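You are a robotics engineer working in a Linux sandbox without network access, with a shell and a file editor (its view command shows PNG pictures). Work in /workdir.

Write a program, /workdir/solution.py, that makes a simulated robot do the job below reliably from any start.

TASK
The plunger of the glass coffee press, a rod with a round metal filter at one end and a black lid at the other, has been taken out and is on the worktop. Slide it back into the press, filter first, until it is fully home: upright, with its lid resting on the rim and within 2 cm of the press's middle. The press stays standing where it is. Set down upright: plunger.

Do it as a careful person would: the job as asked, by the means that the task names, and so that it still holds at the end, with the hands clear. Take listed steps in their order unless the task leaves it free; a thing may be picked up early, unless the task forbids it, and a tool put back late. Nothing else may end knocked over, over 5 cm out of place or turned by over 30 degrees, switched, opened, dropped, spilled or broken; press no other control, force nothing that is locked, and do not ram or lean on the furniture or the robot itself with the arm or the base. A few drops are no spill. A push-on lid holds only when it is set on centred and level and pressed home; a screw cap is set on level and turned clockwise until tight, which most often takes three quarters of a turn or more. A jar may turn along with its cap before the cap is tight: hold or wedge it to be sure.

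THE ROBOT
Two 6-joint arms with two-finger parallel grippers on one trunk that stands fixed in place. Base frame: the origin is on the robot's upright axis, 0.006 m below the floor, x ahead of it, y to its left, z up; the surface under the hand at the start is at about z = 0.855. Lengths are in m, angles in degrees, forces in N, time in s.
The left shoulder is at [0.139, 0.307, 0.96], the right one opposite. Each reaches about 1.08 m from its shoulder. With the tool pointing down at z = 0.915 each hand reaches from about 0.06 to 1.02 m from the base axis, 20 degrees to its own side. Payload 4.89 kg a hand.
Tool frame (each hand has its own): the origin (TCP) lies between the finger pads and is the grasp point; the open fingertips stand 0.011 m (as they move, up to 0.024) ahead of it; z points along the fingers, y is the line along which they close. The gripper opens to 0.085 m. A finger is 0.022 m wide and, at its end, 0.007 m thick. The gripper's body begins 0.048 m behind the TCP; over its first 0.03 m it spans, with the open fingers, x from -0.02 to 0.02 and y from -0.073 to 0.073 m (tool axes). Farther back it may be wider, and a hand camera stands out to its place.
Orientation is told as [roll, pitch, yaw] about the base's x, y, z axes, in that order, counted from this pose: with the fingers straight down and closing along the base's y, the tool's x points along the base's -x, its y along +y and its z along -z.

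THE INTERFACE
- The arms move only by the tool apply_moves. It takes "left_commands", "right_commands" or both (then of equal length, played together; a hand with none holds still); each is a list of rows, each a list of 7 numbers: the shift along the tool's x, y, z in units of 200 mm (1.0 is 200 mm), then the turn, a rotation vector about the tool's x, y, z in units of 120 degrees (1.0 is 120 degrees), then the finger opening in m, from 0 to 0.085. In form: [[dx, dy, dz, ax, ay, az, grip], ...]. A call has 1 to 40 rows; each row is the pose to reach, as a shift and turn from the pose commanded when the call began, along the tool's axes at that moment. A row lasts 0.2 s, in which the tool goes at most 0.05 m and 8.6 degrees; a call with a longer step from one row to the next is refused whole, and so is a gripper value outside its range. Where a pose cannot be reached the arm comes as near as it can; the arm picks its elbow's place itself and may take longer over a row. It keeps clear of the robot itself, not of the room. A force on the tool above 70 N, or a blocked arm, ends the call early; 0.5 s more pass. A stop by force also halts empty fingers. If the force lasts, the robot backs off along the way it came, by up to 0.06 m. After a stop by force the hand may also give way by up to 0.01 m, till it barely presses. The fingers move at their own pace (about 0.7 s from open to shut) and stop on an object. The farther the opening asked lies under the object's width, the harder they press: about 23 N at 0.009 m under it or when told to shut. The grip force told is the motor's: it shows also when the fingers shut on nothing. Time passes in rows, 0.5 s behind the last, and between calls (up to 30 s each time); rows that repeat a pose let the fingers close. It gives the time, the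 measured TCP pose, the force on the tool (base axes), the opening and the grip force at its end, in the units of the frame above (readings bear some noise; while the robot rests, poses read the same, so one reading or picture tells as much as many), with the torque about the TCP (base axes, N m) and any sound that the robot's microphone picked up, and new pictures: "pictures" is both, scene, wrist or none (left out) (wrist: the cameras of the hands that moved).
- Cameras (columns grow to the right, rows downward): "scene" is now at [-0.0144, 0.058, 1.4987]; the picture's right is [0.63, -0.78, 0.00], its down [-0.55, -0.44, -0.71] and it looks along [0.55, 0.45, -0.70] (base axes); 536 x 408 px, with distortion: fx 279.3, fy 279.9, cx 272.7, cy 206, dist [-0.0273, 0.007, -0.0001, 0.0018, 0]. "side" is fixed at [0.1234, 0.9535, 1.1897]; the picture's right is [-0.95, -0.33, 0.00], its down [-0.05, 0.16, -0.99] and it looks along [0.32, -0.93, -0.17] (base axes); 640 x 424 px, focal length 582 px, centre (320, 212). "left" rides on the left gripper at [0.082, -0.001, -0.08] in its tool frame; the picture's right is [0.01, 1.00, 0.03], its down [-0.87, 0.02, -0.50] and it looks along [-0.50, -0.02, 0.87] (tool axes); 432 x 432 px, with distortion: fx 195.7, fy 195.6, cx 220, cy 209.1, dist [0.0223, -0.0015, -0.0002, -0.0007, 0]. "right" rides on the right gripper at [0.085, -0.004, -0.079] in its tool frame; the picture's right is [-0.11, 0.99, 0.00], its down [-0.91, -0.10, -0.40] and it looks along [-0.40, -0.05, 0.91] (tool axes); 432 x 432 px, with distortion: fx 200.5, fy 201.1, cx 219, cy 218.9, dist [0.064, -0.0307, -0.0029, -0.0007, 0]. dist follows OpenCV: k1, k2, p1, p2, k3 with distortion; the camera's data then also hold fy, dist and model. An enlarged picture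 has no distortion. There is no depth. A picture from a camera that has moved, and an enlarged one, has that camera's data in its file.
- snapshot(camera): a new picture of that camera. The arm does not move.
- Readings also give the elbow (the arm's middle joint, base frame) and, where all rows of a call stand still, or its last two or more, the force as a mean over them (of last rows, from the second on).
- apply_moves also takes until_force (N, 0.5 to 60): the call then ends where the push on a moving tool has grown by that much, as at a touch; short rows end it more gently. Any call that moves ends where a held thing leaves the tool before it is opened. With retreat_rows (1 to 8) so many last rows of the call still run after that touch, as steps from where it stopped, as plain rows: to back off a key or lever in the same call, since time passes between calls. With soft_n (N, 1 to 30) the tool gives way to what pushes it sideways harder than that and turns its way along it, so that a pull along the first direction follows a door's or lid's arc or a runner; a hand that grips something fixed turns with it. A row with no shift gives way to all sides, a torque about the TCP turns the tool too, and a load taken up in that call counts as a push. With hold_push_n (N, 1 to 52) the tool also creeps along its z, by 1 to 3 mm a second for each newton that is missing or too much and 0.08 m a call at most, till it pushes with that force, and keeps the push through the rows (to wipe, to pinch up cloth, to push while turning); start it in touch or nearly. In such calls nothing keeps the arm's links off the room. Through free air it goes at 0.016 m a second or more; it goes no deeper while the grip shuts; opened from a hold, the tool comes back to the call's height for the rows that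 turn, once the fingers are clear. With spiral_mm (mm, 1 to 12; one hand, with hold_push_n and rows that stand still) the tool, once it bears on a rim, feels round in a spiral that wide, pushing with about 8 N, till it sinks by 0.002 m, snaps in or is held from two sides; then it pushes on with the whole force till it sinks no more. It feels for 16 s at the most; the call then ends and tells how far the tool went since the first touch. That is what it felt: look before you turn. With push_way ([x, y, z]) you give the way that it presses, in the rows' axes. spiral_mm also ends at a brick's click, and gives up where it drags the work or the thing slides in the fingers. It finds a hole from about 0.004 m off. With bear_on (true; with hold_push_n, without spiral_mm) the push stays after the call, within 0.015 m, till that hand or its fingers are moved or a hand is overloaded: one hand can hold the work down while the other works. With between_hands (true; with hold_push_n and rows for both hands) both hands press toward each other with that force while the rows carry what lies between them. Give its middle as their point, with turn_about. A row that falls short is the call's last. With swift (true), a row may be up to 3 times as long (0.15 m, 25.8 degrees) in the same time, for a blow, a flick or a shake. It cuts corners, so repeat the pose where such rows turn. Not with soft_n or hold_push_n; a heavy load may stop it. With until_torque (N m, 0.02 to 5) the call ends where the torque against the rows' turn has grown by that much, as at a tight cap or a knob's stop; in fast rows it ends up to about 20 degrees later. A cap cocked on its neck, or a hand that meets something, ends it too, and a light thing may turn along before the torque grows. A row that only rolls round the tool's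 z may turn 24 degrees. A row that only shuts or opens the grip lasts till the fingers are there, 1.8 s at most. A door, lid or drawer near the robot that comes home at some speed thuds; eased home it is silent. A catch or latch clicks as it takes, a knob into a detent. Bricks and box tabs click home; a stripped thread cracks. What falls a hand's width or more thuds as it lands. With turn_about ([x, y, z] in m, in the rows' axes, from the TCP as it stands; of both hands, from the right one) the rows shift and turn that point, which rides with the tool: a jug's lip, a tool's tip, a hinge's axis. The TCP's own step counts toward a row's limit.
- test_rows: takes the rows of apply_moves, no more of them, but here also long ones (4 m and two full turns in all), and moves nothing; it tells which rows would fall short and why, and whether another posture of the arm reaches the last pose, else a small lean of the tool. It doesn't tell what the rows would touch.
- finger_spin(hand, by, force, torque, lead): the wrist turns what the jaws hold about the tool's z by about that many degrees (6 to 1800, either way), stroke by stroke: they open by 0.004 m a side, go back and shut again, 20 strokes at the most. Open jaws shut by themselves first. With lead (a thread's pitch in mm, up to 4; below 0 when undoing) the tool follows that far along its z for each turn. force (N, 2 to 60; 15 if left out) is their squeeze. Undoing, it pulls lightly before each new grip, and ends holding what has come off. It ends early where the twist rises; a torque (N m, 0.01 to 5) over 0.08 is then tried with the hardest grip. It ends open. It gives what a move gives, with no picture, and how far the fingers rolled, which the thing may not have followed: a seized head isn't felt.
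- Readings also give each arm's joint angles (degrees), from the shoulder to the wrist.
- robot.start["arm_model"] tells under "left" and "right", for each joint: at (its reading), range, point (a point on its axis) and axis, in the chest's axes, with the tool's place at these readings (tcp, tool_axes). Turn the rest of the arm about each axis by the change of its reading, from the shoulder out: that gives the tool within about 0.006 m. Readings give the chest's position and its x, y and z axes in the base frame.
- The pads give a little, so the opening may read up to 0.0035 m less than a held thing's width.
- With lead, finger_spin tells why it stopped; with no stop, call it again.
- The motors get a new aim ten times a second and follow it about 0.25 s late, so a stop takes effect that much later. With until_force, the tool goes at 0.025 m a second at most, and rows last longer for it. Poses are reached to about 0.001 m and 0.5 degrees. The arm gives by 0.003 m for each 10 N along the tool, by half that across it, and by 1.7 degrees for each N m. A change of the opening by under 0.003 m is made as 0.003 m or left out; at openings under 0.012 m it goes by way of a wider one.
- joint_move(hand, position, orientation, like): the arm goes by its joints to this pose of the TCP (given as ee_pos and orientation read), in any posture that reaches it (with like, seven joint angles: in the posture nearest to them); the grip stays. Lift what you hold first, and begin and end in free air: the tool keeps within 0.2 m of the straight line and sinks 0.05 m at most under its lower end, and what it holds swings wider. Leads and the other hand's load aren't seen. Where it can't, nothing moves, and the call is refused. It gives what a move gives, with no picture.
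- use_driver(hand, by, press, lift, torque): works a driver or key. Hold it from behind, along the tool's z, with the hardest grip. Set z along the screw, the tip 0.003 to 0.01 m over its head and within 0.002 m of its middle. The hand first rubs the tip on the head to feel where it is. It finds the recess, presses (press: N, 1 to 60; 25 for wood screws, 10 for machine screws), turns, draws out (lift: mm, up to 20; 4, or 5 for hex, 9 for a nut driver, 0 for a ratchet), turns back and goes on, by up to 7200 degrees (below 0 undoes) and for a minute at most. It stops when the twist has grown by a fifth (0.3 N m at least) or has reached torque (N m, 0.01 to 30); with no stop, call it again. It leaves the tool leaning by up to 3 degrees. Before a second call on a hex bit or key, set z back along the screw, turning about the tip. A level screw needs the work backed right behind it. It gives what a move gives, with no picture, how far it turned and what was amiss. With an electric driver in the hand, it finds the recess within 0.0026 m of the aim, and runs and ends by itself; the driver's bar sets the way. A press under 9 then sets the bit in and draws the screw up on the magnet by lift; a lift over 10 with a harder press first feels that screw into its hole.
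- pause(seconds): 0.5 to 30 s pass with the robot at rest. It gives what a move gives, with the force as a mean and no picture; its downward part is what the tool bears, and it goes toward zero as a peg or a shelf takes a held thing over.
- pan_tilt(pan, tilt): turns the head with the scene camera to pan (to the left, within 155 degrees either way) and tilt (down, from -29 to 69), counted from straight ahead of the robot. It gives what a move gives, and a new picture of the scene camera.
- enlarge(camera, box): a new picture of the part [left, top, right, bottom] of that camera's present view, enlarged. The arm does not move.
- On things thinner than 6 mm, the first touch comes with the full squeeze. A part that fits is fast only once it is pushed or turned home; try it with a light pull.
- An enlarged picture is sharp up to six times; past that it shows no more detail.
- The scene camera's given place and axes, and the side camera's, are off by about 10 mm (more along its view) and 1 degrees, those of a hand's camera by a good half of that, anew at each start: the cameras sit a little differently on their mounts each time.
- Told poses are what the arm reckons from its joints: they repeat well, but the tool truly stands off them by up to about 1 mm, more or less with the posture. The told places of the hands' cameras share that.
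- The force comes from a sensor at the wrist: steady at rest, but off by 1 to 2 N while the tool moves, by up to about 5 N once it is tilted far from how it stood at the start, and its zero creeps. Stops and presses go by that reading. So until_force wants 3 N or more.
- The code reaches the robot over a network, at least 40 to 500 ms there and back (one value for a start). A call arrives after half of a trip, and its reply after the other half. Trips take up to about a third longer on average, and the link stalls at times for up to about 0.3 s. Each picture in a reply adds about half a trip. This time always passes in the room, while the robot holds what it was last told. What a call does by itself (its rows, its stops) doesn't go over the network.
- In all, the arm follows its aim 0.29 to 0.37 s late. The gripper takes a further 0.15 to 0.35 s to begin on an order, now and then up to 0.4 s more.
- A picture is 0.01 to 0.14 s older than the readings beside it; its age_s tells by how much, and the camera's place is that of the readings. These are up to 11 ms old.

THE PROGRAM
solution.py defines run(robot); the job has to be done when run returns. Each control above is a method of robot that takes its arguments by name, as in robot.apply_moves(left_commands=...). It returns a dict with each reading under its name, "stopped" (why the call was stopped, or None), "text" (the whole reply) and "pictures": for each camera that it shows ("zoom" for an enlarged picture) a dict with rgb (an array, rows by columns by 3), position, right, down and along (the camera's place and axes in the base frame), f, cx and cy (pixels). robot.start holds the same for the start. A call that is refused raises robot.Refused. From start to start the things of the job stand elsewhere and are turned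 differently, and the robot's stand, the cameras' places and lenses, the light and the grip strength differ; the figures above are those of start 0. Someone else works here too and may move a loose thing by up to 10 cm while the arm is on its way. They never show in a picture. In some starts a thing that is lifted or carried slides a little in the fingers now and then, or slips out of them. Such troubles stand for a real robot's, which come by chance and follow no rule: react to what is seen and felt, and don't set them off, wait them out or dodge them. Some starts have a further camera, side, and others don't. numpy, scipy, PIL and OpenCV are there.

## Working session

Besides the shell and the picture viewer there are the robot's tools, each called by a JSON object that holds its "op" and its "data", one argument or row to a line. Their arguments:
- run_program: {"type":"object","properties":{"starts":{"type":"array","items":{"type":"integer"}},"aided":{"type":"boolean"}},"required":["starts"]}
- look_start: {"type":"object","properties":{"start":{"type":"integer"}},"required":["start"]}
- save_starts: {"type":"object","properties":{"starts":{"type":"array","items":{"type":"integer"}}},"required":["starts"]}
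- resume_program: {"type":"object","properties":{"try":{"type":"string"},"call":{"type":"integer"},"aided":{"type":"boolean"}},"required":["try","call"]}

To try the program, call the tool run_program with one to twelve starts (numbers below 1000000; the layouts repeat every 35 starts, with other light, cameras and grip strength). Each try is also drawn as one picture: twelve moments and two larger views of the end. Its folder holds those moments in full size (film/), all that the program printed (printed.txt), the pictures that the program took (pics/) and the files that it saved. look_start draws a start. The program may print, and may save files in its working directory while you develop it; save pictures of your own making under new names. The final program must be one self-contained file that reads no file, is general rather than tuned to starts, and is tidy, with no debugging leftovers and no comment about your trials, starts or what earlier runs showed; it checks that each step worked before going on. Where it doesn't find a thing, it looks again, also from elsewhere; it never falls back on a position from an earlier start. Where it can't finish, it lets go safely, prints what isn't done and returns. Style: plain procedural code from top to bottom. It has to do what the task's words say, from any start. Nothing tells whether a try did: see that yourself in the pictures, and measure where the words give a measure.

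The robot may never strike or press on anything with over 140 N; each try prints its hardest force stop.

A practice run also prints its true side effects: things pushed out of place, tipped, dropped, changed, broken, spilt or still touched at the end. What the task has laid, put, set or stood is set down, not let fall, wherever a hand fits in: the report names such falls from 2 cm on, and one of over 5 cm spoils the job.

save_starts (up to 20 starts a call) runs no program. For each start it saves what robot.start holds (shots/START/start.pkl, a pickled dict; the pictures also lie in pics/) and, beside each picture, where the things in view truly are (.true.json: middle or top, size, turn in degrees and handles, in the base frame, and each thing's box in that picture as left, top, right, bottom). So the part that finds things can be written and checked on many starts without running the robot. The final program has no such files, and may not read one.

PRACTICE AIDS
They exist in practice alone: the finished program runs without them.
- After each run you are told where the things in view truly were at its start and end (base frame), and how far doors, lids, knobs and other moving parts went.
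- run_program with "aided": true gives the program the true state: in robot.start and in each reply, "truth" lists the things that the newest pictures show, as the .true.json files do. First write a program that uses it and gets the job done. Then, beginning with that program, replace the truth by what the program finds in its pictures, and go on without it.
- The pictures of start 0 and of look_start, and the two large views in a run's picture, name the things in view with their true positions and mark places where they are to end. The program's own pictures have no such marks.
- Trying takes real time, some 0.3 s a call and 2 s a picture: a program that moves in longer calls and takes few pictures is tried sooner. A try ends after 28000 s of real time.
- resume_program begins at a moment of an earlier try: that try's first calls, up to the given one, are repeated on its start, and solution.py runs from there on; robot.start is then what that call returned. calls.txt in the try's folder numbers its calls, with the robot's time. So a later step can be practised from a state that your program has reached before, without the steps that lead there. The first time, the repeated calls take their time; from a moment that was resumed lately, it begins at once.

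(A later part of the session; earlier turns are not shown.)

{"op": "run_program", "data": {
  "starts": [5029,7000,7001,7002,7003,7004,7005,7006,7007,7008,7009,7010]
}}

```text
start 5029: the program ran to its end; ended at 78 s after 76 calls; force stops 0; side effects: none; picture: runs/030_start5029/film.png
truly, at the start (base frame, m): plunger middle [0.537, 0.366, 0.961], turned 81.0 degrees; press top [0.618, 0.052, 0.877], turned 109.0 degrees; coffee press middle [0.61, 0.076, 0.947], turned 109.0 degrees; canister lid middle [0.721, -0.157, 1.004], turned 150.0 degrees; tap spout middle [0.708, 0.671, 1.122], turned to 0.0 degrees (shut 0.0, open 60.0); cocoa canister middle [0.721, -0.157, 0.936], turned 150.0 degrees; mug middle [0.739, 0.165, 0.909], turned 92.0 degrees; top brewing unit drawer middle [0.514, -0.021, 0.75], slid to 0.0 (shut 0.0, open 0.448); tap lever middle [0.783, 0.616, 0.934], turned to 0.0 degrees (shut 0.0, open 40.0)
truly, at the end (base frame, m): plunger middle [0.617, 0.051, 0.982], turned 78.0 degrees; press top [0.618, 0.052, 0.877], turned 109.0 degrees; canister lid middle [0.721, -0.157, 1.004], turned 150.0 degrees
truly, parts that move: tap spout turns from 0 (shut) to 60 (open) degrees: 0 at the start, 0 to 0 on the way, 0 at the end; top brewing unit drawer slides from 0 (shut) to 448 (open) mm: 0 at the start, 0 to 0 on the way, 0 at the end; tap lever turns from 0 (shut) to 40 (open) degrees: 0 at the start, 0 to 0 on the way, 0 at the end
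Done: the plunger is home, with its lid on the rim of the press.

start 7000: the program ran to its end; ended at 69 s after 70 calls; force stops 0; side effects: none; picture: runs/030_start7000/film.png
truly, at the start (base frame, m): plunger middle [0.564, 0.35, 0.949], turned -106.0 degrees; coffee press middle [0.384, 0.144, 0.936], turned -174.0 degrees; flask cap middle [0.702, 0.167, 0.982], turned -14.0 degrees; tap spout middle [0.692, 0.705, 1.109], turned to 0.0 degrees (shut 0.0, open 60.0); flask cap middle [0.77, 0.399, 0.983], turned 5.0 degrees; vacuum flask middle [0.702, 0.167, 0.917], turned -14.0 degrees; vacuum flask middle [0.77, 0.399, 0.913], turned 5.0 degrees; top brewing unit drawer middle [0.515, 0.016, 0.74], slid to 0.0 (shut 0.0, open 0.443); mug middle [0.73, 0.279, 0.896], turned 93.0 degrees; tap lever middle [0.767, 0.653, 0.922], turned to -0.0 degrees (shut 0.0, open 40.0)
truly, at the end (base frame, m): plunger middle [0.409, 0.146, 0.97], turned -106.0 degrees; tap spout middle [0.692, 0.705, 1.109], turned to 0.0 degrees (shut 0.0, open 60.0); flask cap middle [0.77, 0.399, 0.983], turned 5.0 degrees
truly, parts that move: tap spout turns from 0 (shut) to 60 (open) degrees: 0 at the start, 0 to 0 on the way, 0 at the end; top brewing unit drawer slides from 0 (shut) to 443 (open) mm: 0 at the start, 0 to 0 on the way, 0 at the end; tap lever turns from 0 (shut) to 40 (open) degrees: -0 at the start, -0 to -0 on the way, -0 at the end
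Done: the plunger is home, with its lid on the rim of the press.

start 7001: the program ran to its end; ended at 68 s after 66 calls; force stops 0; side effects: none; picture: runs/030_start7001/film.png
truly, at the start (base frame, m): plunger middle [0.838, 0.08, 0.966], turned 42.0 degrees; coffee press middle [0.894, -0.073, 0.952], turned 179.0 degrees
truly, at the end (base frame, m): plunger middle [0.919, -0.074, 0.987], turned 42.0 degrees
truly, parts that move: top brewing unit drawer slides from 0 (shut) to 451 (open) mm: 0 at the start, 0 to 0 on the way, 0 at the end
Done: the plunger is home, with its lid on the rim of the press.

start 7002: the program ran to its end; ended at 95 s after 70 calls; force stops 0; side effects: none; picture: runs/030_start7002/film.png
truly, at the start (base frame, m): plunger middle [0.517, -0.004, 0.981], turned 16.0 degrees; flask cap middle [0.652, 0.067, 1.11], turned -102.0 degrees; coffee press middle [0.353, -0.151, 0.967], turned 47.0 degrees; vacuum flask middle [0.652, 0.067, 0.993], turned -102.0 degrees; mug middle [0.707, -0.045, 0.932], turned 90.0 degrees
truly, at the end (base frame, m): plunger middle [0.336, -0.169, 1.002], turned 16.0 degrees; flask cap middle [0.652, 0.067, 1.11], turned -102.0 degrees
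truly, parts that move: top brewing unit drawer slides from 0 (shut) to 457 (open) mm: 0 at the start, 0 to 0 on the way, 0 at the end
Done: the plunger is home, with its lid on the rim of the press.

start 7003: the program ran to its end; ended at 92 s after 70 calls; force stops 0; side effects: none; picture: runs/030_start7003/film.png
truly, at the start (base frame, m): plunger middle [0.472, 0.114, 0.975], turned 24.0 degrees; canister lid middle [0.673, 0.275, 1.019], turned -170.0 degrees; cocoa canister middle [0.673, 0.275, 0.949], turned -170.0 degrees; flask cap middle [0.787, 0.135, 1.103], turned 126.0 degrees; coffee press middle [0.568, -0.069, 0.961], turned -156.0 degrees; vacuum flask middle [0.787, 0.135, 0.987], turned 126.0 degrees; mug middle [0.748, -0.009, 0.923], turned 92.0 degrees; top brewing unit drawer middle [0.515, -0.009, 0.761], slid to 0.0 (shut 0.0, open 0.453)
truly, at the end (base frame, m): plunger middle [0.591, -0.058, 0.996], turned 24.0 degrees; canister lid middle [0.673, 0.275, 1.019], turned -170.0 degrees; flask cap middle [0.787, 0.135, 1.103], turned 126.0 degrees
truly, parts that move: top brewing unit drawer slides from 0 (shut) to 453 (open) mm: 0 at the start, 0 to 0 on the way, 0 at the end; tap spout turns from 0 (shut) to 60 (open) degrees: 0 at the start, 0 to 0 on the way, 0 at the end
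Done: the plunger is home, with its lid on the rim of the press.

start 7004: the program ran to its end; ended at 80 s after 68 calls; force stops 0; side effects: none; picture: runs/030_start7004/film.png
truly, at the start (base frame, m): plunger middle [0.314, 0.122, 0.944], turned -94.0 degrees; press top [0.372, -0.071, 0.861], turned -12.0 degrees; canister lid middle [0.661, -0.203, 0.987], turned 137.0 degrees; cocoa canister middle [0.661, -0.203, 0.919], turned 137.0 degrees; coffee press middle [0.396, -0.076, 0.931], turned -12.0 degrees; tap spout middle [0.636, 0.643, 1.105], turned to 0.0 degrees (shut 0.0, open 60.0); mug middle [0.722, 0.033, 0.895], turned 93.0 degrees; tap lever middle [0.712, 0.591, 0.917], turned to -0.0 degrees (shut 0.0, open 40.0)
truly, at the end (base frame, m): plunger middle [0.372, -0.07, 0.965], turned -94.0 degrees; press top [0.372, -0.071, 0.861], turned -12.0 degrees
truly, parts that move: tap spout turns from 0 (shut) to 60 (open) degrees: 0 at the start, 0 to 0 on the way, 0 at the end; tap lever turns from 0 (shut) to 40 (open) degrees: -0 at the start, -0 to -0 on the way, -0 at the end; top brewing unit drawer slides from 0 (shut) to 445 (open) mm: 0 at the start, 0 to 0 on the way, 0 at the end
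Done: the plunger is home, with its lid on the rim of the press.

start 7005: the program ran to its end; ended at 85 s after 69 calls; force stops 0; side effects: none; picture: runs/030_start7005/film.png
truly, at the start (base frame, m): plunger middle [0.56, 0.141, 0.941], turned 0.0 degrees; press top [0.557, -0.163, 0.859], turned 84.0 degrees; coffee press middle [0.559, -0.138, 0.927], turned 84.0 degrees; bag of sugar middle [0.656, -0.357, 0.911], turned 174.0 degrees; tap spout middle [0.75, 0.507, 1.099], turned to 0.0 degrees (shut 0.0, open 60.0); mug middle [0.707, -0.01, 0.895], turned 83.0 degrees; tap lever middle [0.815, 0.444, 0.914], turned to -0.0 degrees (shut 0.0, open 40.0)
truly, at the end (base frame, m): plunger middle [0.556, -0.163, 0.961], turned 0.0 degrees; bag of sugar middle [0.656, -0.357, 0.911], turned 174.0 degrees
truly, parts that move: tap spout turns from 0 (shut) to 60 (open) degrees: 0 at the start, 0 to 0 on the way, 0 at the end; tap lever turns from 0 (shut) to 40 (open) degrees: -0 at the start, -0 to -0 on the way, -0 at the end; top brewing unit drawer slides from 0 (shut) to 439 (open) mm: 0 at the start, 0 to 0 on the way, 0 at the end
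Done: the plunger is home, with its lid on the rim of the press.

start 7006: the program ran to its end; ended at 66 s after 70 calls; force stops 0; side effects: none; picture: runs/030_start7006/film.png
truly, at the start (base frame, m): plunger middle [0.323, 0.067, 0.941], turned -116.0 degrees; press top [0.488, -0.149, 0.857], turned -70.0 degrees; coffee press middle [0.497, -0.173, 0.927], turned -70.0 degrees; mug middle [0.616, 0.013, 0.889], turned 91.0 degrees
truly, at the end (base frame, m): plunger middle [0.488, -0.149, 0.962], turned -116.0 degrees; press top [0.488, -0.149, 0.857], turned -70.0 degrees
truly, parts that move: top brewing unit drawer slides from 0 (shut) to 447 (open) mm: 0 at the start, 0 to 0 on the way, 0 at the end
Done: the plunger is home, with its lid on the rim of the press.

start 7007: the program ran to its end; ended at 161 s after 107 calls; force stops 0; side effects: none; picture: runs/030_start7007/film.png
truly, at the start (base frame, m): plunger middle [0.292, -0.096, 0.96], turned -117.0 degrees; flask cap middle [0.67, -0.163, 0.994], turned -109.0 degrees; coffee press middle [0.53, -0.294, 0.946], turned -17.0 degrees; vacuum flask middle [0.67, -0.163, 0.927], turned -109.0 degrees; mug middle [0.708, -0.266, 0.911], turned 86.0 degrees; top brewing unit drawer middle [0.483, -0.137, 0.745], slid to 0.0 (shut 0.0, open 0.456)
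truly, at the end (base frame, m): plunger middle [0.504, -0.287, 0.982], turned -116.0 degrees; coffee press middle [0.53, -0.294, 0.946], turned -17.0 degrees; flask cap middle [0.67, -0.163, 0.994], turned -109.0 degrees
truly, parts that move: top brewing unit drawer slides from 0 (shut) to 456 (open) mm: 0 at the start, 0 to 0 on the way, 0 at the end; tap spout turns from 0 (shut) to 60 (open) degrees: 0 at the start, 0 to 0 on the way, 0 at the end
Done: the plunger is home, with its lid on the rim of the press.

start 7008: the program ran to its end; ended at 75 s after 75 calls; force stops 0; side effects: none; picture: runs/030_start7008/film.png
truly, at the start (base frame, m): plunger middle [0.438, 0.254, 0.972], turned 111.0 degrees; tap spout middle [0.663, 0.692, 1.135], turned to 0.0 degrees (shut 0.0, open 60.0); flask cap middle [0.67, 0.022, 1.006], turned 25.0 degrees; coffee press middle [0.418, 0.104, 0.958], turned 24.0 degrees; flask cap middle [0.535, 0.366, 1.005], turned -179.0 degrees; tap lever middle [0.739, 0.637, 0.943], turned to -0.0 degrees (shut 0.0, open 40.0); vacuum flask middle [0.535, 0.366, 0.938], turned -179.0 degrees; vacuum flask middle [0.67, 0.022, 0.934], turned 25.0 degrees; canister lid middle [0.706, 0.263, 1.015], turned 44.0 degrees; top brewing unit drawer middle [0.467, -0.011, 0.757], slid to 0.0 (shut 0.0, open 0.455); mug middle [0.776, 0.068, 0.923], turned 92.0 degrees; cocoa canister middle [0.706, 0.263, 0.946], turned 44.0 degrees; plug middle [0.73, 0.895, 0.89], turned -73.0 degrees
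truly, at the end (base frame, m): plunger middle [0.395, 0.093, 0.993], turned 111.0 degrees; flask cap middle [0.535, 0.366, 1.005], turned -179.0 degrees; canister lid middle [0.706, 0.263, 1.015], turned 44.0 degrees; vacuum flask middle [0.535, 0.366, 0.938], turned -179.0 degrees; tap spout middle [0.663, 0.692, 1.135], turned to 0.0 degrees (shut 0.0, open 60.0)
truly, parts that move: tap spout turns from 0 (shut) to 60 (open) degrees: 0 at the start, 0 to 0 on the way, 0 at the end; tap lever turns from 0 (shut) to 40 (open) degrees: -0 at the start, -0 to -0 on the way, -0 at the end; top brewing unit drawer slides from 0 (shut) to 455 (open) mm: 0 at the start, 0 to 0 on the way, 0 at the end
Done: the plunger is home, with its lid on the rim of the press.

start 7009: the program ran to its end; ended at 86 s after 69 calls; force stops 0; side effects: none; picture: runs/030_start7009/film.png
truly, at the start (base frame, m): plunger middle [0.572, 0.146, 0.934], turned 26.0 degrees; canister lid middle [0.693, -0.258, 0.976], turned 96.0 degrees; coffee press middle [0.457, -0.098, 0.92], turned 122.0 degrees; flask cap middle [0.741, 0.304, 0.979], turned 119.0 degrees; cocoa canister middle [0.693, -0.258, 0.909], turned 96.0 degrees; flask cap middle [0.759, 0.18, 0.966], turned -68.0 degrees; vacuum flask middle [0.741, 0.304, 0.898], turned 119.0 degrees; vacuum flask middle [0.759, 0.18, 0.902], turned -68.0 degrees; mug middle [0.626, 0.005, 0.886], turned 87.0 degrees; tap spout middle [0.74, 0.603, 1.091], turned to 0.0 degrees (shut 0.0, open 60.0); top brewing unit drawer middle [0.499, -0.057, 0.727], slid to 0.0 (shut 0.0, open 0.437)
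truly, at the end (base frame, m): plunger middle [0.471, -0.119, 0.954], turned 26.0 degrees; canister lid middle [0.693, -0.258, 0.976], turned 96.0 degrees
truly, parts that move: tap spout turns from 0 (shut) to 60 (open) degrees: 0 at the start, 0 to 0 on the way, 0 at the end; top brewing unit drawer slides from 0 (shut) to 437 (open) mm: 0 at the start, 0 to 0 on the way, 0 at the end
Done: the plunger is home, with its lid on the rim of the press.

start 7010: the program ran to its end; ended at 67 s after 79 calls; force stops 0; side effects: none; picture: runs/030_start7010/film.png
truly, at the start (base frame, m): plunger middle [0.795, 0.05, 0.951], turned -38.0 degrees; press top [0.648, -0.049, 0.867], turned -84.0 degrees; flask cap middle [0.795, 0.204, 0.986], turned -86.0 degrees; travel mug middle [0.795, 0.204, 0.921], turned -86.0 degrees; coffee press middle [0.651, -0.075, 0.937], turned -84.0 degrees; flask cap middle [0.925, 0.121, 0.985], turned 104.0 degrees; vacuum flask middle [0.925, 0.121, 0.914], turned 104.0 degrees; canister lid middle [0.928, -0.209, 0.994], turned -53.0 degrees
truly, at the end (base frame, m): plunger middle [0.649, -0.049, 0.972], turned -40.0 degrees; press top [0.648, -0.049, 0.867], turned -84.0 degrees; flask cap middle [0.795, 0.204, 0.986], turned -86.0 degrees
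truly, parts that move: top brewing unit drawer slides from 0 (shut) to 450 (open) mm: 0 at the start, 0 to 0 on the way, 0 at the end; second brewing unit drawer slides from 0 (shut) to 450 (open) mm: 0 at the start, 0 to 0 on the way, 0 at the end
Done: the plunger is home, with its lid on the rim of the press.
```

View /workdir/runs/030_start7007/film.png

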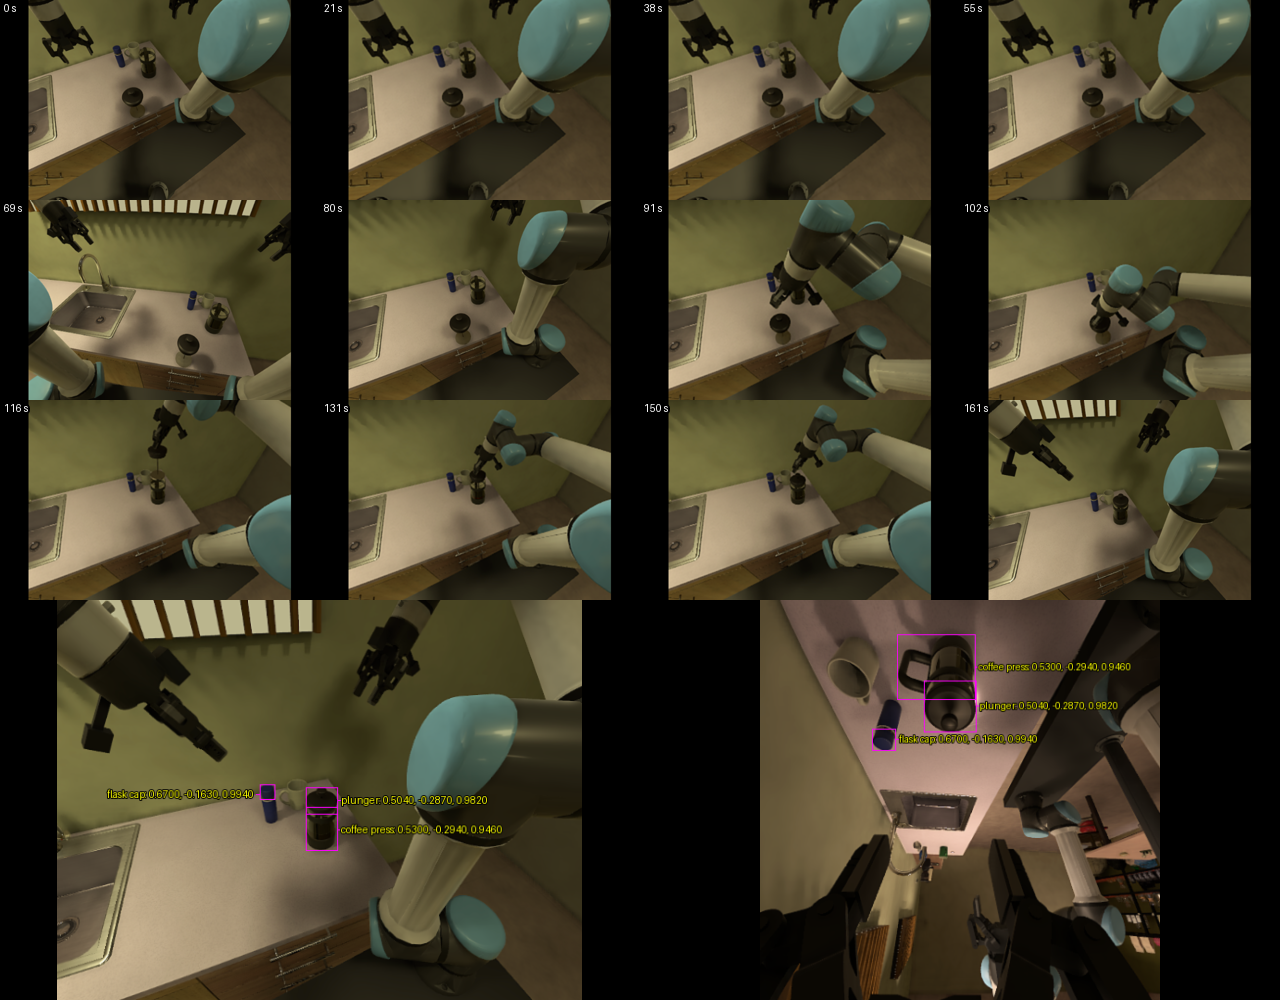

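{"op": "run_program", "data": {
  "starts": [7011,7012,7013,7014,7015,7016,7017,7018,7019,7020,7021,7022]
}}

```text
start 7011: the program ran to its end; ended at 78 s after 76 calls; force stops 0; side effects: none; picture: runs/031_start7011/film.png
truly, at the start (base frame, m): plunger middle [0.361, 0.14, 0.934], turned 133.0 degrees; press top [0.425, -0.108, 0.851], turned -23.0 degrees; coffee press middle [0.448, -0.118, 0.92], turned -23.0 degrees; bag of sugar middle [0.712, -0.206, 0.903], turned 8.0 degrees; mug middle [0.721, 0.084, 0.886], turned 92.0 degrees; top brewing unit drawer middle [0.499, -0.042, 0.726], slid to 0.0 (shut 0.0, open 0.44); tap spout middle [0.687, 0.64, 1.092], turned to 0.0 degrees (shut 0.0, open 60.0)
truly, at the end (base frame, m): plunger middle [0.426, -0.107, 0.954], turned 133.0 degrees; press top [0.425, -0.108, 0.851], turned -23.0 degrees
truly, parts that move: top brewing unit drawer slides from 0 (shut) to 440 (open) mm: 0 at the start, 0 to 0 on the way, 0 at the end; tap spout turns from 0 (shut) to 60 (open) degrees: 0 at the start, 0 to 0 on the way, 0 at the end
Done: the plunger is home, with its lid on the rim of the press.

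start 7012: the program ran to its end; ended at 76 s after 69 calls; force stops 0; side effects: none; picture: runs/031_start7012/film.png
truly, at the start (base frame, m): plunger middle [0.564, 0.235, 0.938], turned -109.0 degrees; tap spout middle [0.653, 0.662, 1.098], turned to 0.0 degrees (shut 0.0, open 60.0); flask cap middle [0.732, 0.348, 0.984], turned 40.0 degrees; vacuum flask middle [0.732, 0.348, 0.902], turned 40.0 degrees; tap lever middle [0.729, 0.611, 0.911], turned to -0.0 degrees (shut 0.0, open 40.0); coffee press middle [0.321, 0.17, 0.924], turned -45.0 degrees; mug middle [0.697, 0.212, 0.892], turned 94.0 degrees
truly, at the end (base frame, m): plunger middle [0.303, 0.188, 0.959], turned -112.0 degrees; tap spout middle [0.653, 0.662, 1.098], turned to 0.0 degrees (shut 0.0, open 60.0); flask cap middle [0.732, 0.348, 0.984], turned 40.0 degrees
truly, parts that move: tap spout turns from 0 (shut) to 60 (open) degrees: 0 at the start, 0 to 0 on the way, 0 at the end; tap lever turns from 0 (shut) to 40 (open) degrees: -0 at the start, -0 to -0 on the way, -0 at the end; top brewing unit drawer slides from 0 (shut) to 443 (open) mm: 0 at the start, 0 to 0 on the way, 0 at the end
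Done: the plunger is home, with its lid on the rim of the press.

start 7013: the program ran to its end; ended at 79 s after 68 calls; force stops 0; side effects: none; picture: runs/031_start7013/film.png
truly, at the start (base frame, m): plunger middle [0.558, 0.163, 0.94], turned 125.0 degrees; bag of sugar middle [0.658, 0.353, 0.91], turned 139.0 degrees; flask cap middle [0.701, 0.107, 0.972], turned 10.0 degrees; mug middle [0.684, -0.035, 0.892], turned 96.0 degrees; coffee press middle [0.318, -0.049, 0.926], turned 52.0 degrees; vacuum flask middle [0.701, 0.107, 0.907], turned 10.0 degrees; top brewing unit drawer middle [0.453, -0.006, 0.731], slid to 0.0 (shut 0.0, open 0.443); tap spout middle [0.593, 0.691, 1.099], turned to 0.0 degrees (shut 0.0, open 60.0)
truly, at the end (base frame, m): plunger middle [0.302, -0.068, 0.96], turned 125.0 degrees
truly, parts that move: top brewing unit drawer slides from 0 (shut) to 443 (open) mm: 0 at the start, 0 to 0 on the way, 0 at the end; tap spout turns from 0 (shut) to 60 (open) degrees: 0 at the start, 0 to 0 on the way, 0 at the end
Setback: the plunger cannot be made out in the hand.
Done: the plunger is home, with its lid on the rim of the press.

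start 7014: the program ran to its end; ended at 75 s after 75 calls; force stops 0; side effects: none; picture: runs/031_start7014/film.png
truly, at the start (base frame, m): plunger middle [0.529, 0.162, 0.971], turned 150.0 degrees; press top [0.417, -0.1, 0.885], turned 54.0 degrees; flask cap middle [0.646, 0.285, 1.1], turned 122.0 degrees; canister lid middle [0.684, -0.15, 1.015], turned 164.0 degrees; vacuum flask middle [0.646, 0.285, 0.983], turned 122.0 degrees; coffee press middle [0.432, -0.079, 0.957], turned 54.0 degrees; cocoa canister middle [0.684, -0.15, 0.945], turned 164.0 degrees; mug middle [0.68, 0.047, 0.919], turned 89.0 degrees; tap spout middle [0.673, 0.589, 1.136], turned to 0.0 degrees (shut 0.0, open 60.0); top brewing unit drawer middle [0.442, -0.11, 0.754], slid to 0.0 (shut 0.0, open 0.459); tap lever middle [0.747, 0.53, 0.943], turned to -0.0 degrees (shut 0.0, open 40.0)
truly, at the end (base frame, m): plunger middle [0.418, -0.099, 0.992], turned 150.0 degrees; flask cap middle [0.646, 0.285, 1.1], turned 122.0 degrees; canister lid middle [0.684, -0.15, 1.015], turned 164.0 degrees
truly, parts that move: tap spout turns from 0 (shut) to 60 (open) degrees: 0 at the start, 0 to 0 on the way, 0 at the end; top brewing unit drawer slides from 0 (shut) to 459 (open) mm: 0 at the start, 0 to 0 on the way, 0 at the end; tap lever turns from 0 (shut) to 40 (open) degrees: -0 at the start, -0 to -0 on the way, -0 at the end
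Done: the plunger is home, with its lid on the rim of the press.

start 7015: the program ran to its end; ended at 125 s after 99 calls; force stops 0; side effects: none; picture: runs/031_start7015/film.png
truly, at the start (base frame, m): plunger middle [0.592, 0.044, 0.95], turned -80.0 degrees; press top [0.399, -0.102, 0.867], turned -68.0 degrees; canister lid middle [0.644, -0.236, 0.993], turned -134.0 degrees; flask cap middle [0.628, 0.209, 0.982], turned -12.0 degrees; cocoa canister middle [0.644, -0.236, 0.925], turned -134.0 degrees; coffee press middle [0.408, -0.125, 0.937], turned -68.0 degrees; vacuum flask middle [0.628, 0.209, 0.918], turned -12.0 degrees; flask cap middle [0.754, 0.107, 0.996], turned 87.0 degrees; mug middle [0.678, -0.088, 0.899], turned 85.0 degrees; tap spout middle [0.759, 0.517, 1.109], turned to 0.0 degrees (shut 0.0, open 60.0); vacuum flask middle [0.754, 0.107, 0.914], turned 87.0 degrees; top brewing unit drawer middle [0.487, -0.139, 0.741], slid to 0.0 (shut 0.0, open 0.442); tap lever middle [0.826, 0.455, 0.923], turned to -0.0 degrees (shut 0.0, open 40.0)
truly, at the end (base frame, m): plunger middle [0.398, -0.102, 0.971], turned -75.0 degrees; press top [0.399, -0.102, 0.867], turned -68.0 degrees; canister lid middle [0.644, -0.236, 0.993], turned -134.0 degrees; flask cap middle [0.628, 0.209, 0.982], turned -12.0 degrees
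truly, parts that move: tap spout turns from 0 (shut) to 60 (open) degrees: 0 at the start, 0 to 0 on the way, 0 at the end; top brewing unit drawer slides from 0 (shut) to 442 (open) mm: 0 at the start, 0 to 0 on the way, 0 at the end; tap lever turns from 0 (shut) to 40 (open) degrees: -0 at the start, -0 to -0 on the way, -0 at the end
Setback: the plunger slipped out of the fingers.
Done: the plunger is home, with its lid on the rim of the press.

start 7016: the program ran to its end; ended at 77 s after 75 calls; force stops 0; side effects: none; picture: runs/031_start7016/film.png
truly, at the start (base frame, m): plunger middle [0.28, 0.04, 0.962], turned -171.0 degrees; press top [0.434, -0.085, 0.877], turned -42.0 degrees; flask cap middle [0.568, -0.343, 0.994], turned 98.0 degrees; vacuum flask middle [0.568, -0.343, 0.929], turned 98.0 degrees; coffee press middle [0.452, -0.102, 0.948], turned -42.0 degrees; mug middle [0.675, -0.151, 0.909], turned 84.0 degrees; bag of sugar middle [0.706, 0.001, 0.931], turned 117.0 degrees; tap spout middle [0.734, 0.536, 1.123], turned to 0.0 degrees (shut 0.0, open 60.0); top brewing unit drawer middle [0.447, -0.126, 0.75], slid to 0.0 (shut 0.0, open 0.449); tap lever middle [0.801, 0.472, 0.934], turned to -0.0 degrees (shut 0.0, open 40.0)
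truly, at the end (base frame, m): plunger middle [0.433, -0.084, 0.983], turned -171.0 degrees; press top [0.434, -0.085, 0.877], turned -42.0 degrees; flask cap middle [0.568, -0.343, 0.994], turned 98.0 degrees; vacuum flask middle [0.568, -0.343, 0.929], turned 98.0 degrees
truly, parts that move: tap spout turns from 0 (shut) to 60 (open) degrees: 0 at the start, 0 to 0 on the way, 0 at the end; top brewing unit drawer slides from 0 (shut) to 449 (open) mm: 0 at the start, 0 to 0 on the way, 0 at the end; tap lever turns from 0 (shut) to 40 (open) degrees: -0 at the start, -0 to -0 on the way, -0 at the end
Done: the plunger is home, with its lid on the rim of the press.

start 7017: the program ran to its end; ended at 70 s after 74 calls; force stops 0; side effects: none; picture: runs/031_start7017/film.png
truly, at the start (base frame, m): plunger middle [0.412, 0.036, 0.941], turned -120.0 degrees; bag of sugar middle [0.67, 0.066, 0.911], turned 96.0 degrees; bag of sugar middle [0.632, -0.232, 0.911], turned 81.0 degrees; mug middle [0.634, -0.074, 0.893], turned 86.0 degrees; tap spout middle [0.694, 0.53, 1.099], turned to 0.0 degrees (shut 0.0, open 60.0); coffee press middle [0.375, -0.139, 0.927], turned 12.0 degrees; tap lever middle [0.761, 0.469, 0.913], turned to -0.0 degrees (shut 0.0, open 40.0)
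truly, at the end (base frame, m): plunger middle [0.35, -0.144, 0.961], turned -120.0 degrees
truly, parts that move: tap spout turns from 0 (shut) to 60 (open) degrees: 0 at the start, 0 to 0 on the way, 0 at the end; tap lever turns from 0 (shut) to 40 (open) degrees: -0 at the start, -0 to -0 on the way, -0 at the end; top brewing unit drawer slides from 0 (shut) to 439 (open) mm: 0 at the start, 0 to 0 on the way, 0 at the end
Done: the plunger is home, with its lid on the rim of the press.

start 7018: the program ran to its end; ended at 86 s after 70 calls; force stops 0; side effects: none; picture: runs/031_start7018/film.png
truly, at the start (base frame, m): plunger middle [0.59, 0.136, 0.952], turned 3.0 degrees; press top [0.415, -0.004, 0.868], turned 109.0 degrees; flask cap middle [0.726, 0.077, 1.077], turned 44.0 degrees; vacuum flask middle [0.726, 0.077, 0.963], turned 44.0 degrees; coffee press middle [0.407, 0.02, 0.938], turned 109.0 degrees; mug middle [0.722, -0.093, 0.903], turned 87.0 degrees; tap spout middle [0.745, 0.578, 1.112], turned to 0.0 degrees (shut 0.0, open 60.0); tap lever middle [0.814, 0.518, 0.924], turned to -0.0 degrees (shut 0.0, open 40.0); top brewing unit drawer middle [0.493, -0.092, 0.741], slid to 0.0 (shut 0.0, open 0.446)
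truly, at the end (base frame, m): plunger middle [0.416, -0.003, 0.972], turned 3.0 degrees; press top [0.415, -0.004, 0.868], turned 109.0 degrees
truly, parts that move: tap spout turns from 0 (shut) to 60 (open) degrees: 0 at the start, 0 to 0 on the way, 0 at the end; tap lever turns from 0 (shut) to 40 (open) degrees: -0 at the start, -0 to -0 on the way, -0 at the end; top brewing unit drawer slides from 0 (shut) to 446 (open) mm: 0 at the start, 0 to 0 on the way, 0 at the end
Done: the plunger is home, with its lid on the rim of the press.

start 7019: the program ran to its end; ended at 251 s after 142 calls; force stops 0; side effects: none; picture: runs/031_start7019/film.png
truly, at the start (base frame, m): plunger middle [0.416, 0.014, 0.928], turned 123.0 degrees; coffee press middle [0.483, -0.302, 0.967], turned -94.0 degrees; mug middle [0.719, -0.226, 0.926], turned 89.0 degrees; top brewing unit drawer middle [0.485, -0.121, 0.764], slid to 0.0 (shut 0.0, open 0.461)
truly, at the end (base frame, m): plunger middle [0.483, -0.276, 1.003], turned 175.0 degrees; coffee press middle [0.483, -0.302, 0.967], turned -94.0 degrees
truly, parts that move: top brewing unit drawer slides from 0 (shut) to 461 (open) mm: 0 at the start, 0 to 0 on the way, 0 at the end; second brewing unit drawer slides from 0 (shut) to 461 (open) mm: 0 at the start, 0 to 0 on the way, 0 at the end
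Done: the plunger is home, with its lid on the rim of the press.

start 7020: the program ran to its end; ended at 70 s after 70 calls; force stops 0; side effects: none; picture: runs/031_start7020/film.png
truly, at the start (base frame, m): plunger middle [0.514, 0.29, 0.955], turned 100.0 degrees; coffee press middle [0.421, 0.084, 0.942], turned -113.0 degrees; tap spout middle [0.677, 0.682, 1.116], turned to 0.0 degrees (shut 0.0, open 60.0); flask cap middle [0.742, 0.353, 1.001], turned -127.0 degrees; tap lever middle [0.752, 0.629, 0.928], turned to 0.0 degrees (shut 0.0, open 40.0); bag of sugar middle [0.671, 0.064, 0.925], turned 126.0 degrees; vacuum flask middle [0.742, 0.353, 0.919], turned -127.0 degrees; mug middle [0.709, 0.235, 0.903], turned 92.0 degrees
truly, at the end (base frame, m): plunger middle [0.432, 0.107, 0.976], turned 99.0 degrees; flask cap middle [0.742, 0.353, 1.001], turned -127.0 degrees; tap spout middle [0.677, 0.682, 1.116], turned to 0.0 degrees (shut 0.0, open 60.0)
truly, parts that move: tap spout turns from 0 (shut) to 60 (open) degrees: 0 at the start, 0 to 0 on the way, 0 at the end; tap lever turns from 0 (shut) to 40 (open) degrees: 0 at the start, 0 to 0 on the way, 0 at the end; top brewing unit drawer slides from 0 (shut) to 446 (open) mm: 0 at the start, 0 to 0 on the way, 0 at the end
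Done: the plunger is home, with its lid on the rim of the press.

start 7021: the program ran to its end; ended at 97 s after 99 calls; force stops 0; side effects: none; picture: runs/031_start7021/film.png
truly, at the start (base frame, m): plunger middle [0.556, 0.158, 0.971], turned 148.0 degrees; mug middle [0.601, -0.058, 0.917], turned 88.0 degrees; coffee press middle [0.446, -0.074, 0.957], turned -121.0 degrees; flask cap middle [0.704, 0.049, 1.018], turned 45.0 degrees; vacuum flask middle [0.704, 0.049, 0.934], turned 45.0 degrees; tap spout middle [0.758, 0.57, 1.136], turned to 0.0 degrees (shut 0.0, open 60.0); top brewing unit drawer middle [0.516, -0.125, 0.755], slid to 0.0 (shut 0.0, open 0.458)
truly, at the end (base frame, m): plunger middle [0.459, -0.052, 0.992], turned 149.0 degrees
truly, parts that move: tap spout turns from 0 (shut) to 60 (open) degrees: 0 at the start, 0 to 0 on the way, 0 at the end; top brewing unit drawer slides from 0 (shut) to 458 (open) mm: 0 at the start, 0 to 0 on the way, 0 at the end
Setback: the plunger slipped out of the fingers.
Done: the plunger is home, with its lid on the rim of the press.

start 7022: the program ran to its end; ended at 95 s after 70 calls; force stops 0; side effects: none; picture: runs/031_start7022/film.png
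truly, at the start (base frame, m): plunger middle [0.616, 0.238, 0.985], turned 77.0 degrees; press top [0.429, -0.037, 0.899], turned -164.0 degrees; flask cap middle [0.638, -0.144, 1.032], turned 140.0 degrees; coffee press middle [0.404, -0.044, 0.971], turned -164.0 degrees; vacuum flask middle [0.638, -0.144, 0.947], turned 140.0 degrees; tap spout middle [0.701, 0.57, 1.15], turned to 0.0 degrees (shut 0.0, open 60.0); mug middle [0.689, 0.062, 0.934], turned 87.0 degrees; tap lever middle [0.772, 0.508, 0.956], turned to 0.0 degrees (shut 0.0, open 40.0); top brewing unit drawer middle [0.443, -0.12, 0.768], slid to 0.0 (shut 0.0, open 0.458)
truly, at the end (base frame, m): plunger middle [0.429, -0.037, 1.006], turned 83.0 degrees; press top [0.429, -0.037, 0.899], turned -164.0 degrees; flask cap middle [0.638, -0.144, 1.032], turned 140.0 degrees
truly, parts that move: tap spout turns from 0 (shut) to 60 (open) degrees: 0 at the start, 0 to 0 on the way, 0 at the end; tap lever turns from 0 (shut) to 40 (open) degrees: 0 at the start, 0 to 0 on the way, 0 at the end; top brewing unit drawer slides from 0 (shut) to 458 (open) mm: 0 at the start, 0 to 0 on the way, 0 at the end
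Done: the plunger is home, with its lid on the rim of the press.
```

{"op": "run_program", "data": {
  "starts": [7023,7024,7025,7026,7027,7028,7029,7030,7031,7032,7033,7034]
}}

```text
start 7023: the program ran to its end; ended at 355 s after 210 calls; force stops 0; side effects: none; picture: runs/032_start7023/film.png
truly, at the start (base frame, m): plunger middle [0.342, 0.016, 0.985], turned 87.0 degrees; coffee press middle [0.429, -0.146, 0.971], turned 114.0 degrees; bag of sugar middle [0.648, -0.3, 0.949], turned 108.0 degrees; mug middle [0.728, -0.161, 0.936], turned 89.0 degrees
truly, at the end (base frame, m): plunger middle [0.439, -0.169, 1.007], turned 179.0 degrees; bag of sugar middle [0.648, -0.3, 0.949], turned 108.0 degrees
truly, parts that move: top brewing unit drawer slides from 0 (shut) to 463 (open) mm: 0 at the start, 0 to 0 on the way, 0 at the end; second brewing unit drawer slides from 0 (shut) to 463 (open) mm: 0 at the start, 0 to 0 on the way, 0 at the end; tap spout turns from 0 (shut) to 60 (open) degrees: 0 at the start, 0 to 0 on the way, 0 at the end
Setback: the plunger slipped out of the fingers.
Setback: the plunger slipped out of the fingers.
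Done: the plunger is home, with its lid on the rim of the press.

start 7024: the program ran to its end; ended at 108 s after 76 calls; force stops 0; side effects: none; picture: runs/032_start7024/film.png
truly, at the start (base frame, m): plunger middle [0.537, 0.366, 0.961], turned 81.0 degrees; tap spout middle [0.708, 0.671, 1.122], turned to 0.0 degrees (shut 0.0, open 60.0); coffee press middle [0.61, 0.076, 0.947], turned 109.0 degrees; tap lever middle [0.783, 0.616, 0.934], turned to 0.0 degrees (shut 0.0, open 40.0); canister lid middle [0.721, -0.157, 1.004], turned 150.0 degrees; cocoa canister middle [0.721, -0.157, 0.936], turned 150.0 degrees; mug middle [0.739, 0.165, 0.909], turned 92.0 degrees; top brewing unit drawer middle [0.514, -0.021, 0.75], slid to 0.0 (shut 0.0, open 0.448)
truly, at the end (base frame, m): plunger middle [0.618, 0.052, 0.982], turned 78.0 degrees; canister lid middle [0.721, -0.157, 1.004], turned 150.0 degrees
truly, parts that move: tap spout turns from 0 (shut) to 60 (open) degrees: 0 at the start, 0 to 0 on the way, 0 at the end; tap lever turns from 0 (shut) to 40 (open) degrees: 0 at the start, 0 to 0 on the way, 0 at the end; top brewing unit drawer slides from 0 (shut) to 448 (open) mm: 0 at the start, 0 to 0 on the way, 0 at the end
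Done: the plunger is home, with its lid on the rim of the press.

start 7025: the program ran to its end; ended at 85 s after 70 calls; force stops 0; side effects: none; picture: runs/032_start7025/film.png
truly, at the start (base frame, m): plunger middle [0.483, 0.171, 0.954], turned -27.0 degrees; press top [0.442, -0.062, 0.869], turned -118.0 degrees; coffee press middle [0.43, -0.084, 0.94], turned -118.0 degrees; mug middle [0.592, 0.009, 0.902], turned 89.0 degrees; tap spout middle [0.735, 0.627, 1.116], turned to 0.0 degrees (shut 0.0, open 60.0); tap lever middle [0.807, 0.569, 0.926], turned to -0.0 degrees (shut 0.0, open 40.0); top brewing unit drawer middle [0.507, -0.058, 0.741], slid to 0.0 (shut 0.0, open 0.449)
truly, at the end (base frame, m): plunger middle [0.442, -0.062, 0.975], turned -27.0 degrees
truly, parts that move: tap spout turns from 0 (shut) to 60 (open) degrees: 0 at the start, 0 to 0 on the way, 0 at the end; tap lever turns from 0 (shut) to 40 (open) degrees: -0 at the start, -0 to -0 on the way, -0 at the end; top brewing unit drawer slides from 0 (shut) to 449 (open) mm: 0 at the start, 0 to 0 on the way, 0 at the end
Done: the plunger is home, with its lid on the rim of the press.

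start 7026: the program ran to its end; ended at 95 s after 69 calls; force stops 0; side effects: none; picture: runs/032_start7026/film.png
truly, at the start (base frame, m): plunger middle [0.493, 0.164, 0.973], turned 72.0 degrees; press top [0.479, -0.11, 0.888], turned 69.0 degrees; flask cap middle [0.643, -0.139, 1.02], turned 153.0 degrees; flask cap middle [0.701, 0.166, 1.009], turned -163.0 degrees; coffee press middle [0.488, -0.086, 0.959], turned 69.0 degrees; vacuum flask middle [0.643, -0.139, 0.936], turned 153.0 degrees; travel mug middle [0.701, 0.166, 0.943], turned -163.0 degrees; mug middle [0.618, -0.025, 0.924], turned 83.0 degrees
truly, at the end (base frame, m): plunger middle [0.479, -0.111, 0.994], turned 72.0 degrees; press top [0.479, -0.11, 0.888], turned 69.0 degrees; flask cap middle [0.643, -0.139, 1.02], turned 153.0 degrees
truly, parts that move: tap spout turns from 0 (shut) to 60 (open) degrees: 0 at the start, 0 to 0 on the way, 0 at the end; top brewing unit drawer slides from 0 (shut) to 454 (open) mm: 0 at the start, 0 to 0 on the way, 0 at the end
Done: the plunger is home, with its lid on the rim of the press.

start 7027: the program ran to its end; ended at 115 s after 77 calls; force stops 0; side effects: none; picture: runs/032_start7027/film.png
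truly, at the start (base frame, m): plunger middle [0.522, 0.076, 0.945], turned 172.0 degrees; press top [0.467, -0.148, 0.861], turned 167.0 degrees; flask cap middle [0.631, 0.219, 1.071], turned -43.0 degrees; vacuum flask middle [0.631, 0.219, 0.957], turned -43.0 degrees; mug middle [0.672, 0.078, 0.893], turned 94.0 degrees; coffee press middle [0.443, -0.143, 0.931], turned 167.0 degrees; top brewing unit drawer middle [0.511, -0.004, 0.733], slid to 0.0 (shut 0.0, open 0.448)
truly, at the end (base frame, m): plunger middle [0.467, -0.148, 0.966], turned 177.0 degrees; press top [0.467, -0.148, 0.861], turned 167.0 degrees; flask cap middle [0.631, 0.219, 1.071], turned -43.0 degrees
truly, parts that move: top brewing unit drawer slides from 0 (shut) to 448 (open) mm: 0 at the start, 0 to 0 on the way, 0 at the end; second brewing unit drawer slides from 0 (shut) to 448 (open) mm: 0 at the start, 0 to 0 on the way, 0 at the end
Done: the plunger is home, with its lid on the rim of the press.

start 7028: the program ran to its end; ended at 78 s after 68 calls; force stops 0; side effects: none; picture: runs/032_start7028/film.png
truly, at the start (base frame, m): plunger middle [0.307, 0.019, 0.968], turned -133.0 degrees; flask cap middle [0.574, -0.314, 1.015], turned -26.0 degrees; vacuum flask middle [0.574, -0.314, 0.931], turned -26.0 degrees; coffee press middle [0.357, -0.197, 0.954], turned -167.0 degrees; mug middle [0.742, -0.13, 0.913], turned 94.0 degrees; top brewing unit drawer middle [0.502, -0.072, 0.752], slid to 0.0 (shut 0.0, open 0.459)
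truly, at the end (base frame, m): plunger middle [0.381, -0.19, 0.989], turned -137.0 degrees; flask cap middle [0.574, -0.314, 1.015], turned -26.0 degrees; vacuum flask middle [0.574, -0.314, 0.931], turned -26.0 degrees
truly, parts that move: top brewing unit drawer slides from 0 (shut) to 459 (open) mm: 0 at the start, 0 to 0 on the way, 0 at the end
Done: the plunger is home, with its lid on the rim of the press.

start 7029: the program ran to its end; ended at 794 s after 422 calls; force stops 0; side effects: press lid is still touched; picture: runs/032_start7029/film.png
truly, at the start (base frame, m): plunger middle [0.488, 0.277, 0.992], turned -51.0 degrees; press top [0.374, -0.032, 0.905], turned -13.0 degrees; flask cap middle [0.642, -0.086, 1.122], turned 24.0 degrees; flask cap middle [0.666, 0.357, 1.028], turned -101.0 degrees; coffee press middle [0.399, -0.038, 0.977], turned -13.0 degrees; vacuum flask middle [0.642, -0.086, 1.004], turned 24.0 degrees; travel mug middle [0.666, 0.357, 0.96], turned -101.0 degrees; tap spout middle [0.684, 0.706, 1.158], turned to 0.0 degrees (shut 0.0, open 60.0); mug middle [0.645, 0.062, 0.937], turned 95.0 degrees; canister lid middle [0.728, 0.178, 1.036], turned -165.0 degrees; cocoa canister middle [0.728, 0.178, 0.965], turned -165.0 degrees; tap lever middle [0.765, 0.655, 0.963], turned to 0.0 degrees (shut 0.0, open 40.0); top brewing unit drawer middle [0.527, -0.019, 0.774], slid to 0.0 (shut 0.0, open 0.462)
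truly, at the end (base frame, m): plunger middle [0.127, 0.216, 0.841], turned -42.0 degrees; press top [0.374, -0.032, 0.905], turned -13.0 degrees; flask cap middle [0.666, 0.357, 1.028], turned -101.0 degrees; flask cap middle [0.642, -0.086, 1.122], turned 24.0 degrees; canister lid middle [0.728, 0.178, 1.036], turned -165.0 degrees; tap spout middle [0.684, 0.706, 1.158], turned to 0.0 degrees (shut 0.0, open 60.0); travel mug middle [0.666, 0.357, 0.96], turned -101.0 degrees
truly, parts that move: tap spout turns from 0 (shut) to 60 (open) degrees: 0 at the start, 0 to 0 on the way, 0 at the end; tap lever turns from 0 (shut) to 40 (open) degrees: 0 at the start, 0 to 0 on the way, 0 at the end; top brewing unit drawer slides from 0 (shut) to 462 (open) mm: 0 at the start, 0 to 0 on the way, 0 at the end
Setback: the plunger slipped out of the fingers.
Setback: the plunger is nowhere to be seen on the worktop.
Setback: the plunger is nowhere to be seen on the worktop.
Not done: the plunger has not been seen fully home in the press.

start 7030: the program ran to its end; ended at 92 s after 69 calls; force stops 0; side effects: none; picture: runs/032_start7030/film.png
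truly, at the start (base frame, m): plunger middle [0.56, -0.028, 0.972], turned -108.0 degrees; flask cap middle [0.714, 0.079, 1.018], turned -154.0 degrees; coffee press middle [0.43, -0.249, 0.958], turned -97.0 degrees; mug middle [0.712, -0.243, 0.919], turned 84.0 degrees; vacuum flask middle [0.714, 0.079, 0.935], turned -154.0 degrees
truly, at the end (base frame, m): plunger middle [0.433, -0.224, 0.993], turned -108.0 degrees; coffee press middle [0.43, -0.249, 0.958], turned -97.0 degrees
truly, parts that move: top brewing unit drawer slides from 0 (shut) to 452 (open) mm: 0 at the start, 0 to 0 on the way, 0 at the end
Done: the plunger is home, with its lid on the rim of the press.

start 7031: the program ran to its end; ended at 73 s after 70 calls; force stops 0; side effects: none; picture: runs/032_start7031/film.png
truly, at the start (base frame, m): plunger middle [0.524, 0.381, 0.975], turned -173.0 degrees; press top [0.46, 0.076, 0.889], turned -54.0 degrees; coffee press middle [0.476, 0.055, 0.961], turned -54.0 degrees; flask cap middle [0.742, 0.401, 1.011], turned 86.0 degrees; tap spout middle [0.67, 0.746, 1.14], turned to 0.0 degrees (shut 0.0, open 60.0); full carrier bag middle [0.749, -0.093, 1.029], turned 102.0 degrees; mug middle [0.669, 0.113, 0.924], turned 95.0 degrees; travel mug middle [0.742, 0.401, 0.944], turned 86.0 degrees
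truly, at the end (base frame, m): plunger middle [0.46, 0.076, 0.996], turned -173.0 degrees; press top [0.46, 0.076, 0.889], turned -54.0 degrees; flask cap middle [0.742, 0.401, 1.011], turned 86.0 degrees
truly, parts that move: tap spout turns from 0 (shut) to 60 (open) degrees: 0 at the start, 0 to 0 on the way, 0 at the end; tap lever turns from 0 (shut) to 40 (open) degrees: -0 at the start, -0 to -0 on the way, -0 at the end; top brewing unit drawer slides from 0 (shut) to 458 (open) mm: 0 at the start, 0 to 0 on the way, 0 at the end
Done: the plunger is home, with its lid on the rim of the press.

start 7032: the program ran to its end; ended at 97 s after 69 calls; force stops 0; side effects: none; picture: runs/032_start7032/film.png
truly, at the start (base frame, m): plunger middle [0.541, 0.207, 0.957], turned -43.0 degrees; press top [0.31, -0.003, 0.873], turned -90.0 degrees; tap spout middle [0.691, 0.55, 1.118], turned to 0.0 degrees (shut 0.0, open 60.0); coffee press middle [0.31, -0.028, 0.943], turned -90.0 degrees; flask cap middle [0.698, 0.213, 0.989], turned 97.0 degrees; mug middle [0.682, 0.094, 0.904], turned 87.0 degrees; tap lever middle [0.761, 0.489, 0.929], turned to 0.0 degrees (shut 0.0, open 40.0); vacuum flask middle [0.698, 0.213, 0.924], turned 97.0 degrees; top brewing unit drawer middle [0.44, -0.123, 0.745], slid to 0.0 (shut 0.0, open 0.447)
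truly, at the end (base frame, m): plunger middle [0.31, -0.003, 0.977], turned -43.0 degrees
truly, parts that move: tap spout turns from 0 (shut) to 60 (open) degrees: 0 at the start, 0 to 0 on the way, 0 at the end; tap lever turns from 0 (shut) to 40 (open) degrees: 0 at the start, 0 to 0 on the way, 0 at the end; top brewing unit drawer slides from 0 (shut) to 447 (open) mm: 0 at the start, 0 to 0 on the way, 0 at the end
Done: the plunger is home, with its lid on the rim of the press.

start 7033: the program ran to its end; ended at 85 s after 75 calls; force stops 0; side effects: none; picture: runs/032_start7033/film.png
truly, at the start (base frame, m): plunger middle [0.302, 0.116, 0.936], turned -98.0 degrees; press top [0.438, -0.091, 0.852], turned -64.0 degrees; coffee press middle [0.449, -0.114, 0.922], turned -64.0 degrees; mug middle [0.558, 0.048, 0.887], turned 93.0 degrees; tap spout middle [0.615, 0.663, 1.095], turned to 0.0 degrees (shut 0.0, open 60.0); top brewing unit drawer middle [0.439, -0.028, 0.726], slid to 0.0 (shut 0.0, open 0.444)
truly, at the end (base frame, m): plunger middle [0.438, -0.092, 0.956], turned -98.0 degrees; press top [0.438, -0.091, 0.852], turned -64.0 degrees
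truly, parts that move: tap spout turns from 0 (shut) to 60 (open) degrees: 0 at the start, 0 to 0 on the way, 0 at the end; top brewing unit drawer slides from 0 (shut) to 444 (open) mm: 0 at the start, 0 to 0 on the way, 0 at the end
Done: the plunger is home, with its lid on the rim of the press.

start 7034: the program ran to its end; ended at 80 s after 74 calls; force stops 0; side effects: none; picture: runs/032_start7034/film.png
truly, at the start (base frame, m): plunger middle [0.383, -0.006, 0.971], turned 160.0 degrees; press top [0.556, -0.124, 0.885], turned 114.0 degrees; canister lid middle [0.731, -0.34, 1.015], turned 34.0 degrees; cocoa canister middle [0.731, -0.34, 0.945], turned 34.0 degrees; coffee press middle [0.546, -0.1, 0.957], turned 114.0 degrees; mug middle [0.742, 0.008, 0.919], turned 90.0 degrees; bag of sugar middle [0.777, -0.162, 0.94], turned -68.0 degrees; tap spout middle [0.719, 0.585, 1.136], turned to 0.0 degrees (shut 0.0, open 60.0)
truly, at the end (base frame, m): plunger middle [0.556, -0.124, 0.993], turned 160.0 degrees; press top [0.556, -0.124, 0.885], turned 114.0 degrees; canister lid middle [0.731, -0.34, 1.015], turned 34.0 degrees
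truly, parts that move: tap spout turns from 0 (shut) to 60 (open) degrees: 0 at the start, 0 to 0 on the way, 0 at the end; top brewing unit drawer slides from 0 (shut) to 459 (open) mm: 0 at the start, 0 to 0 on the way, 0 at the end
Done: the plunger is home, with its lid on the rim of the press.
```

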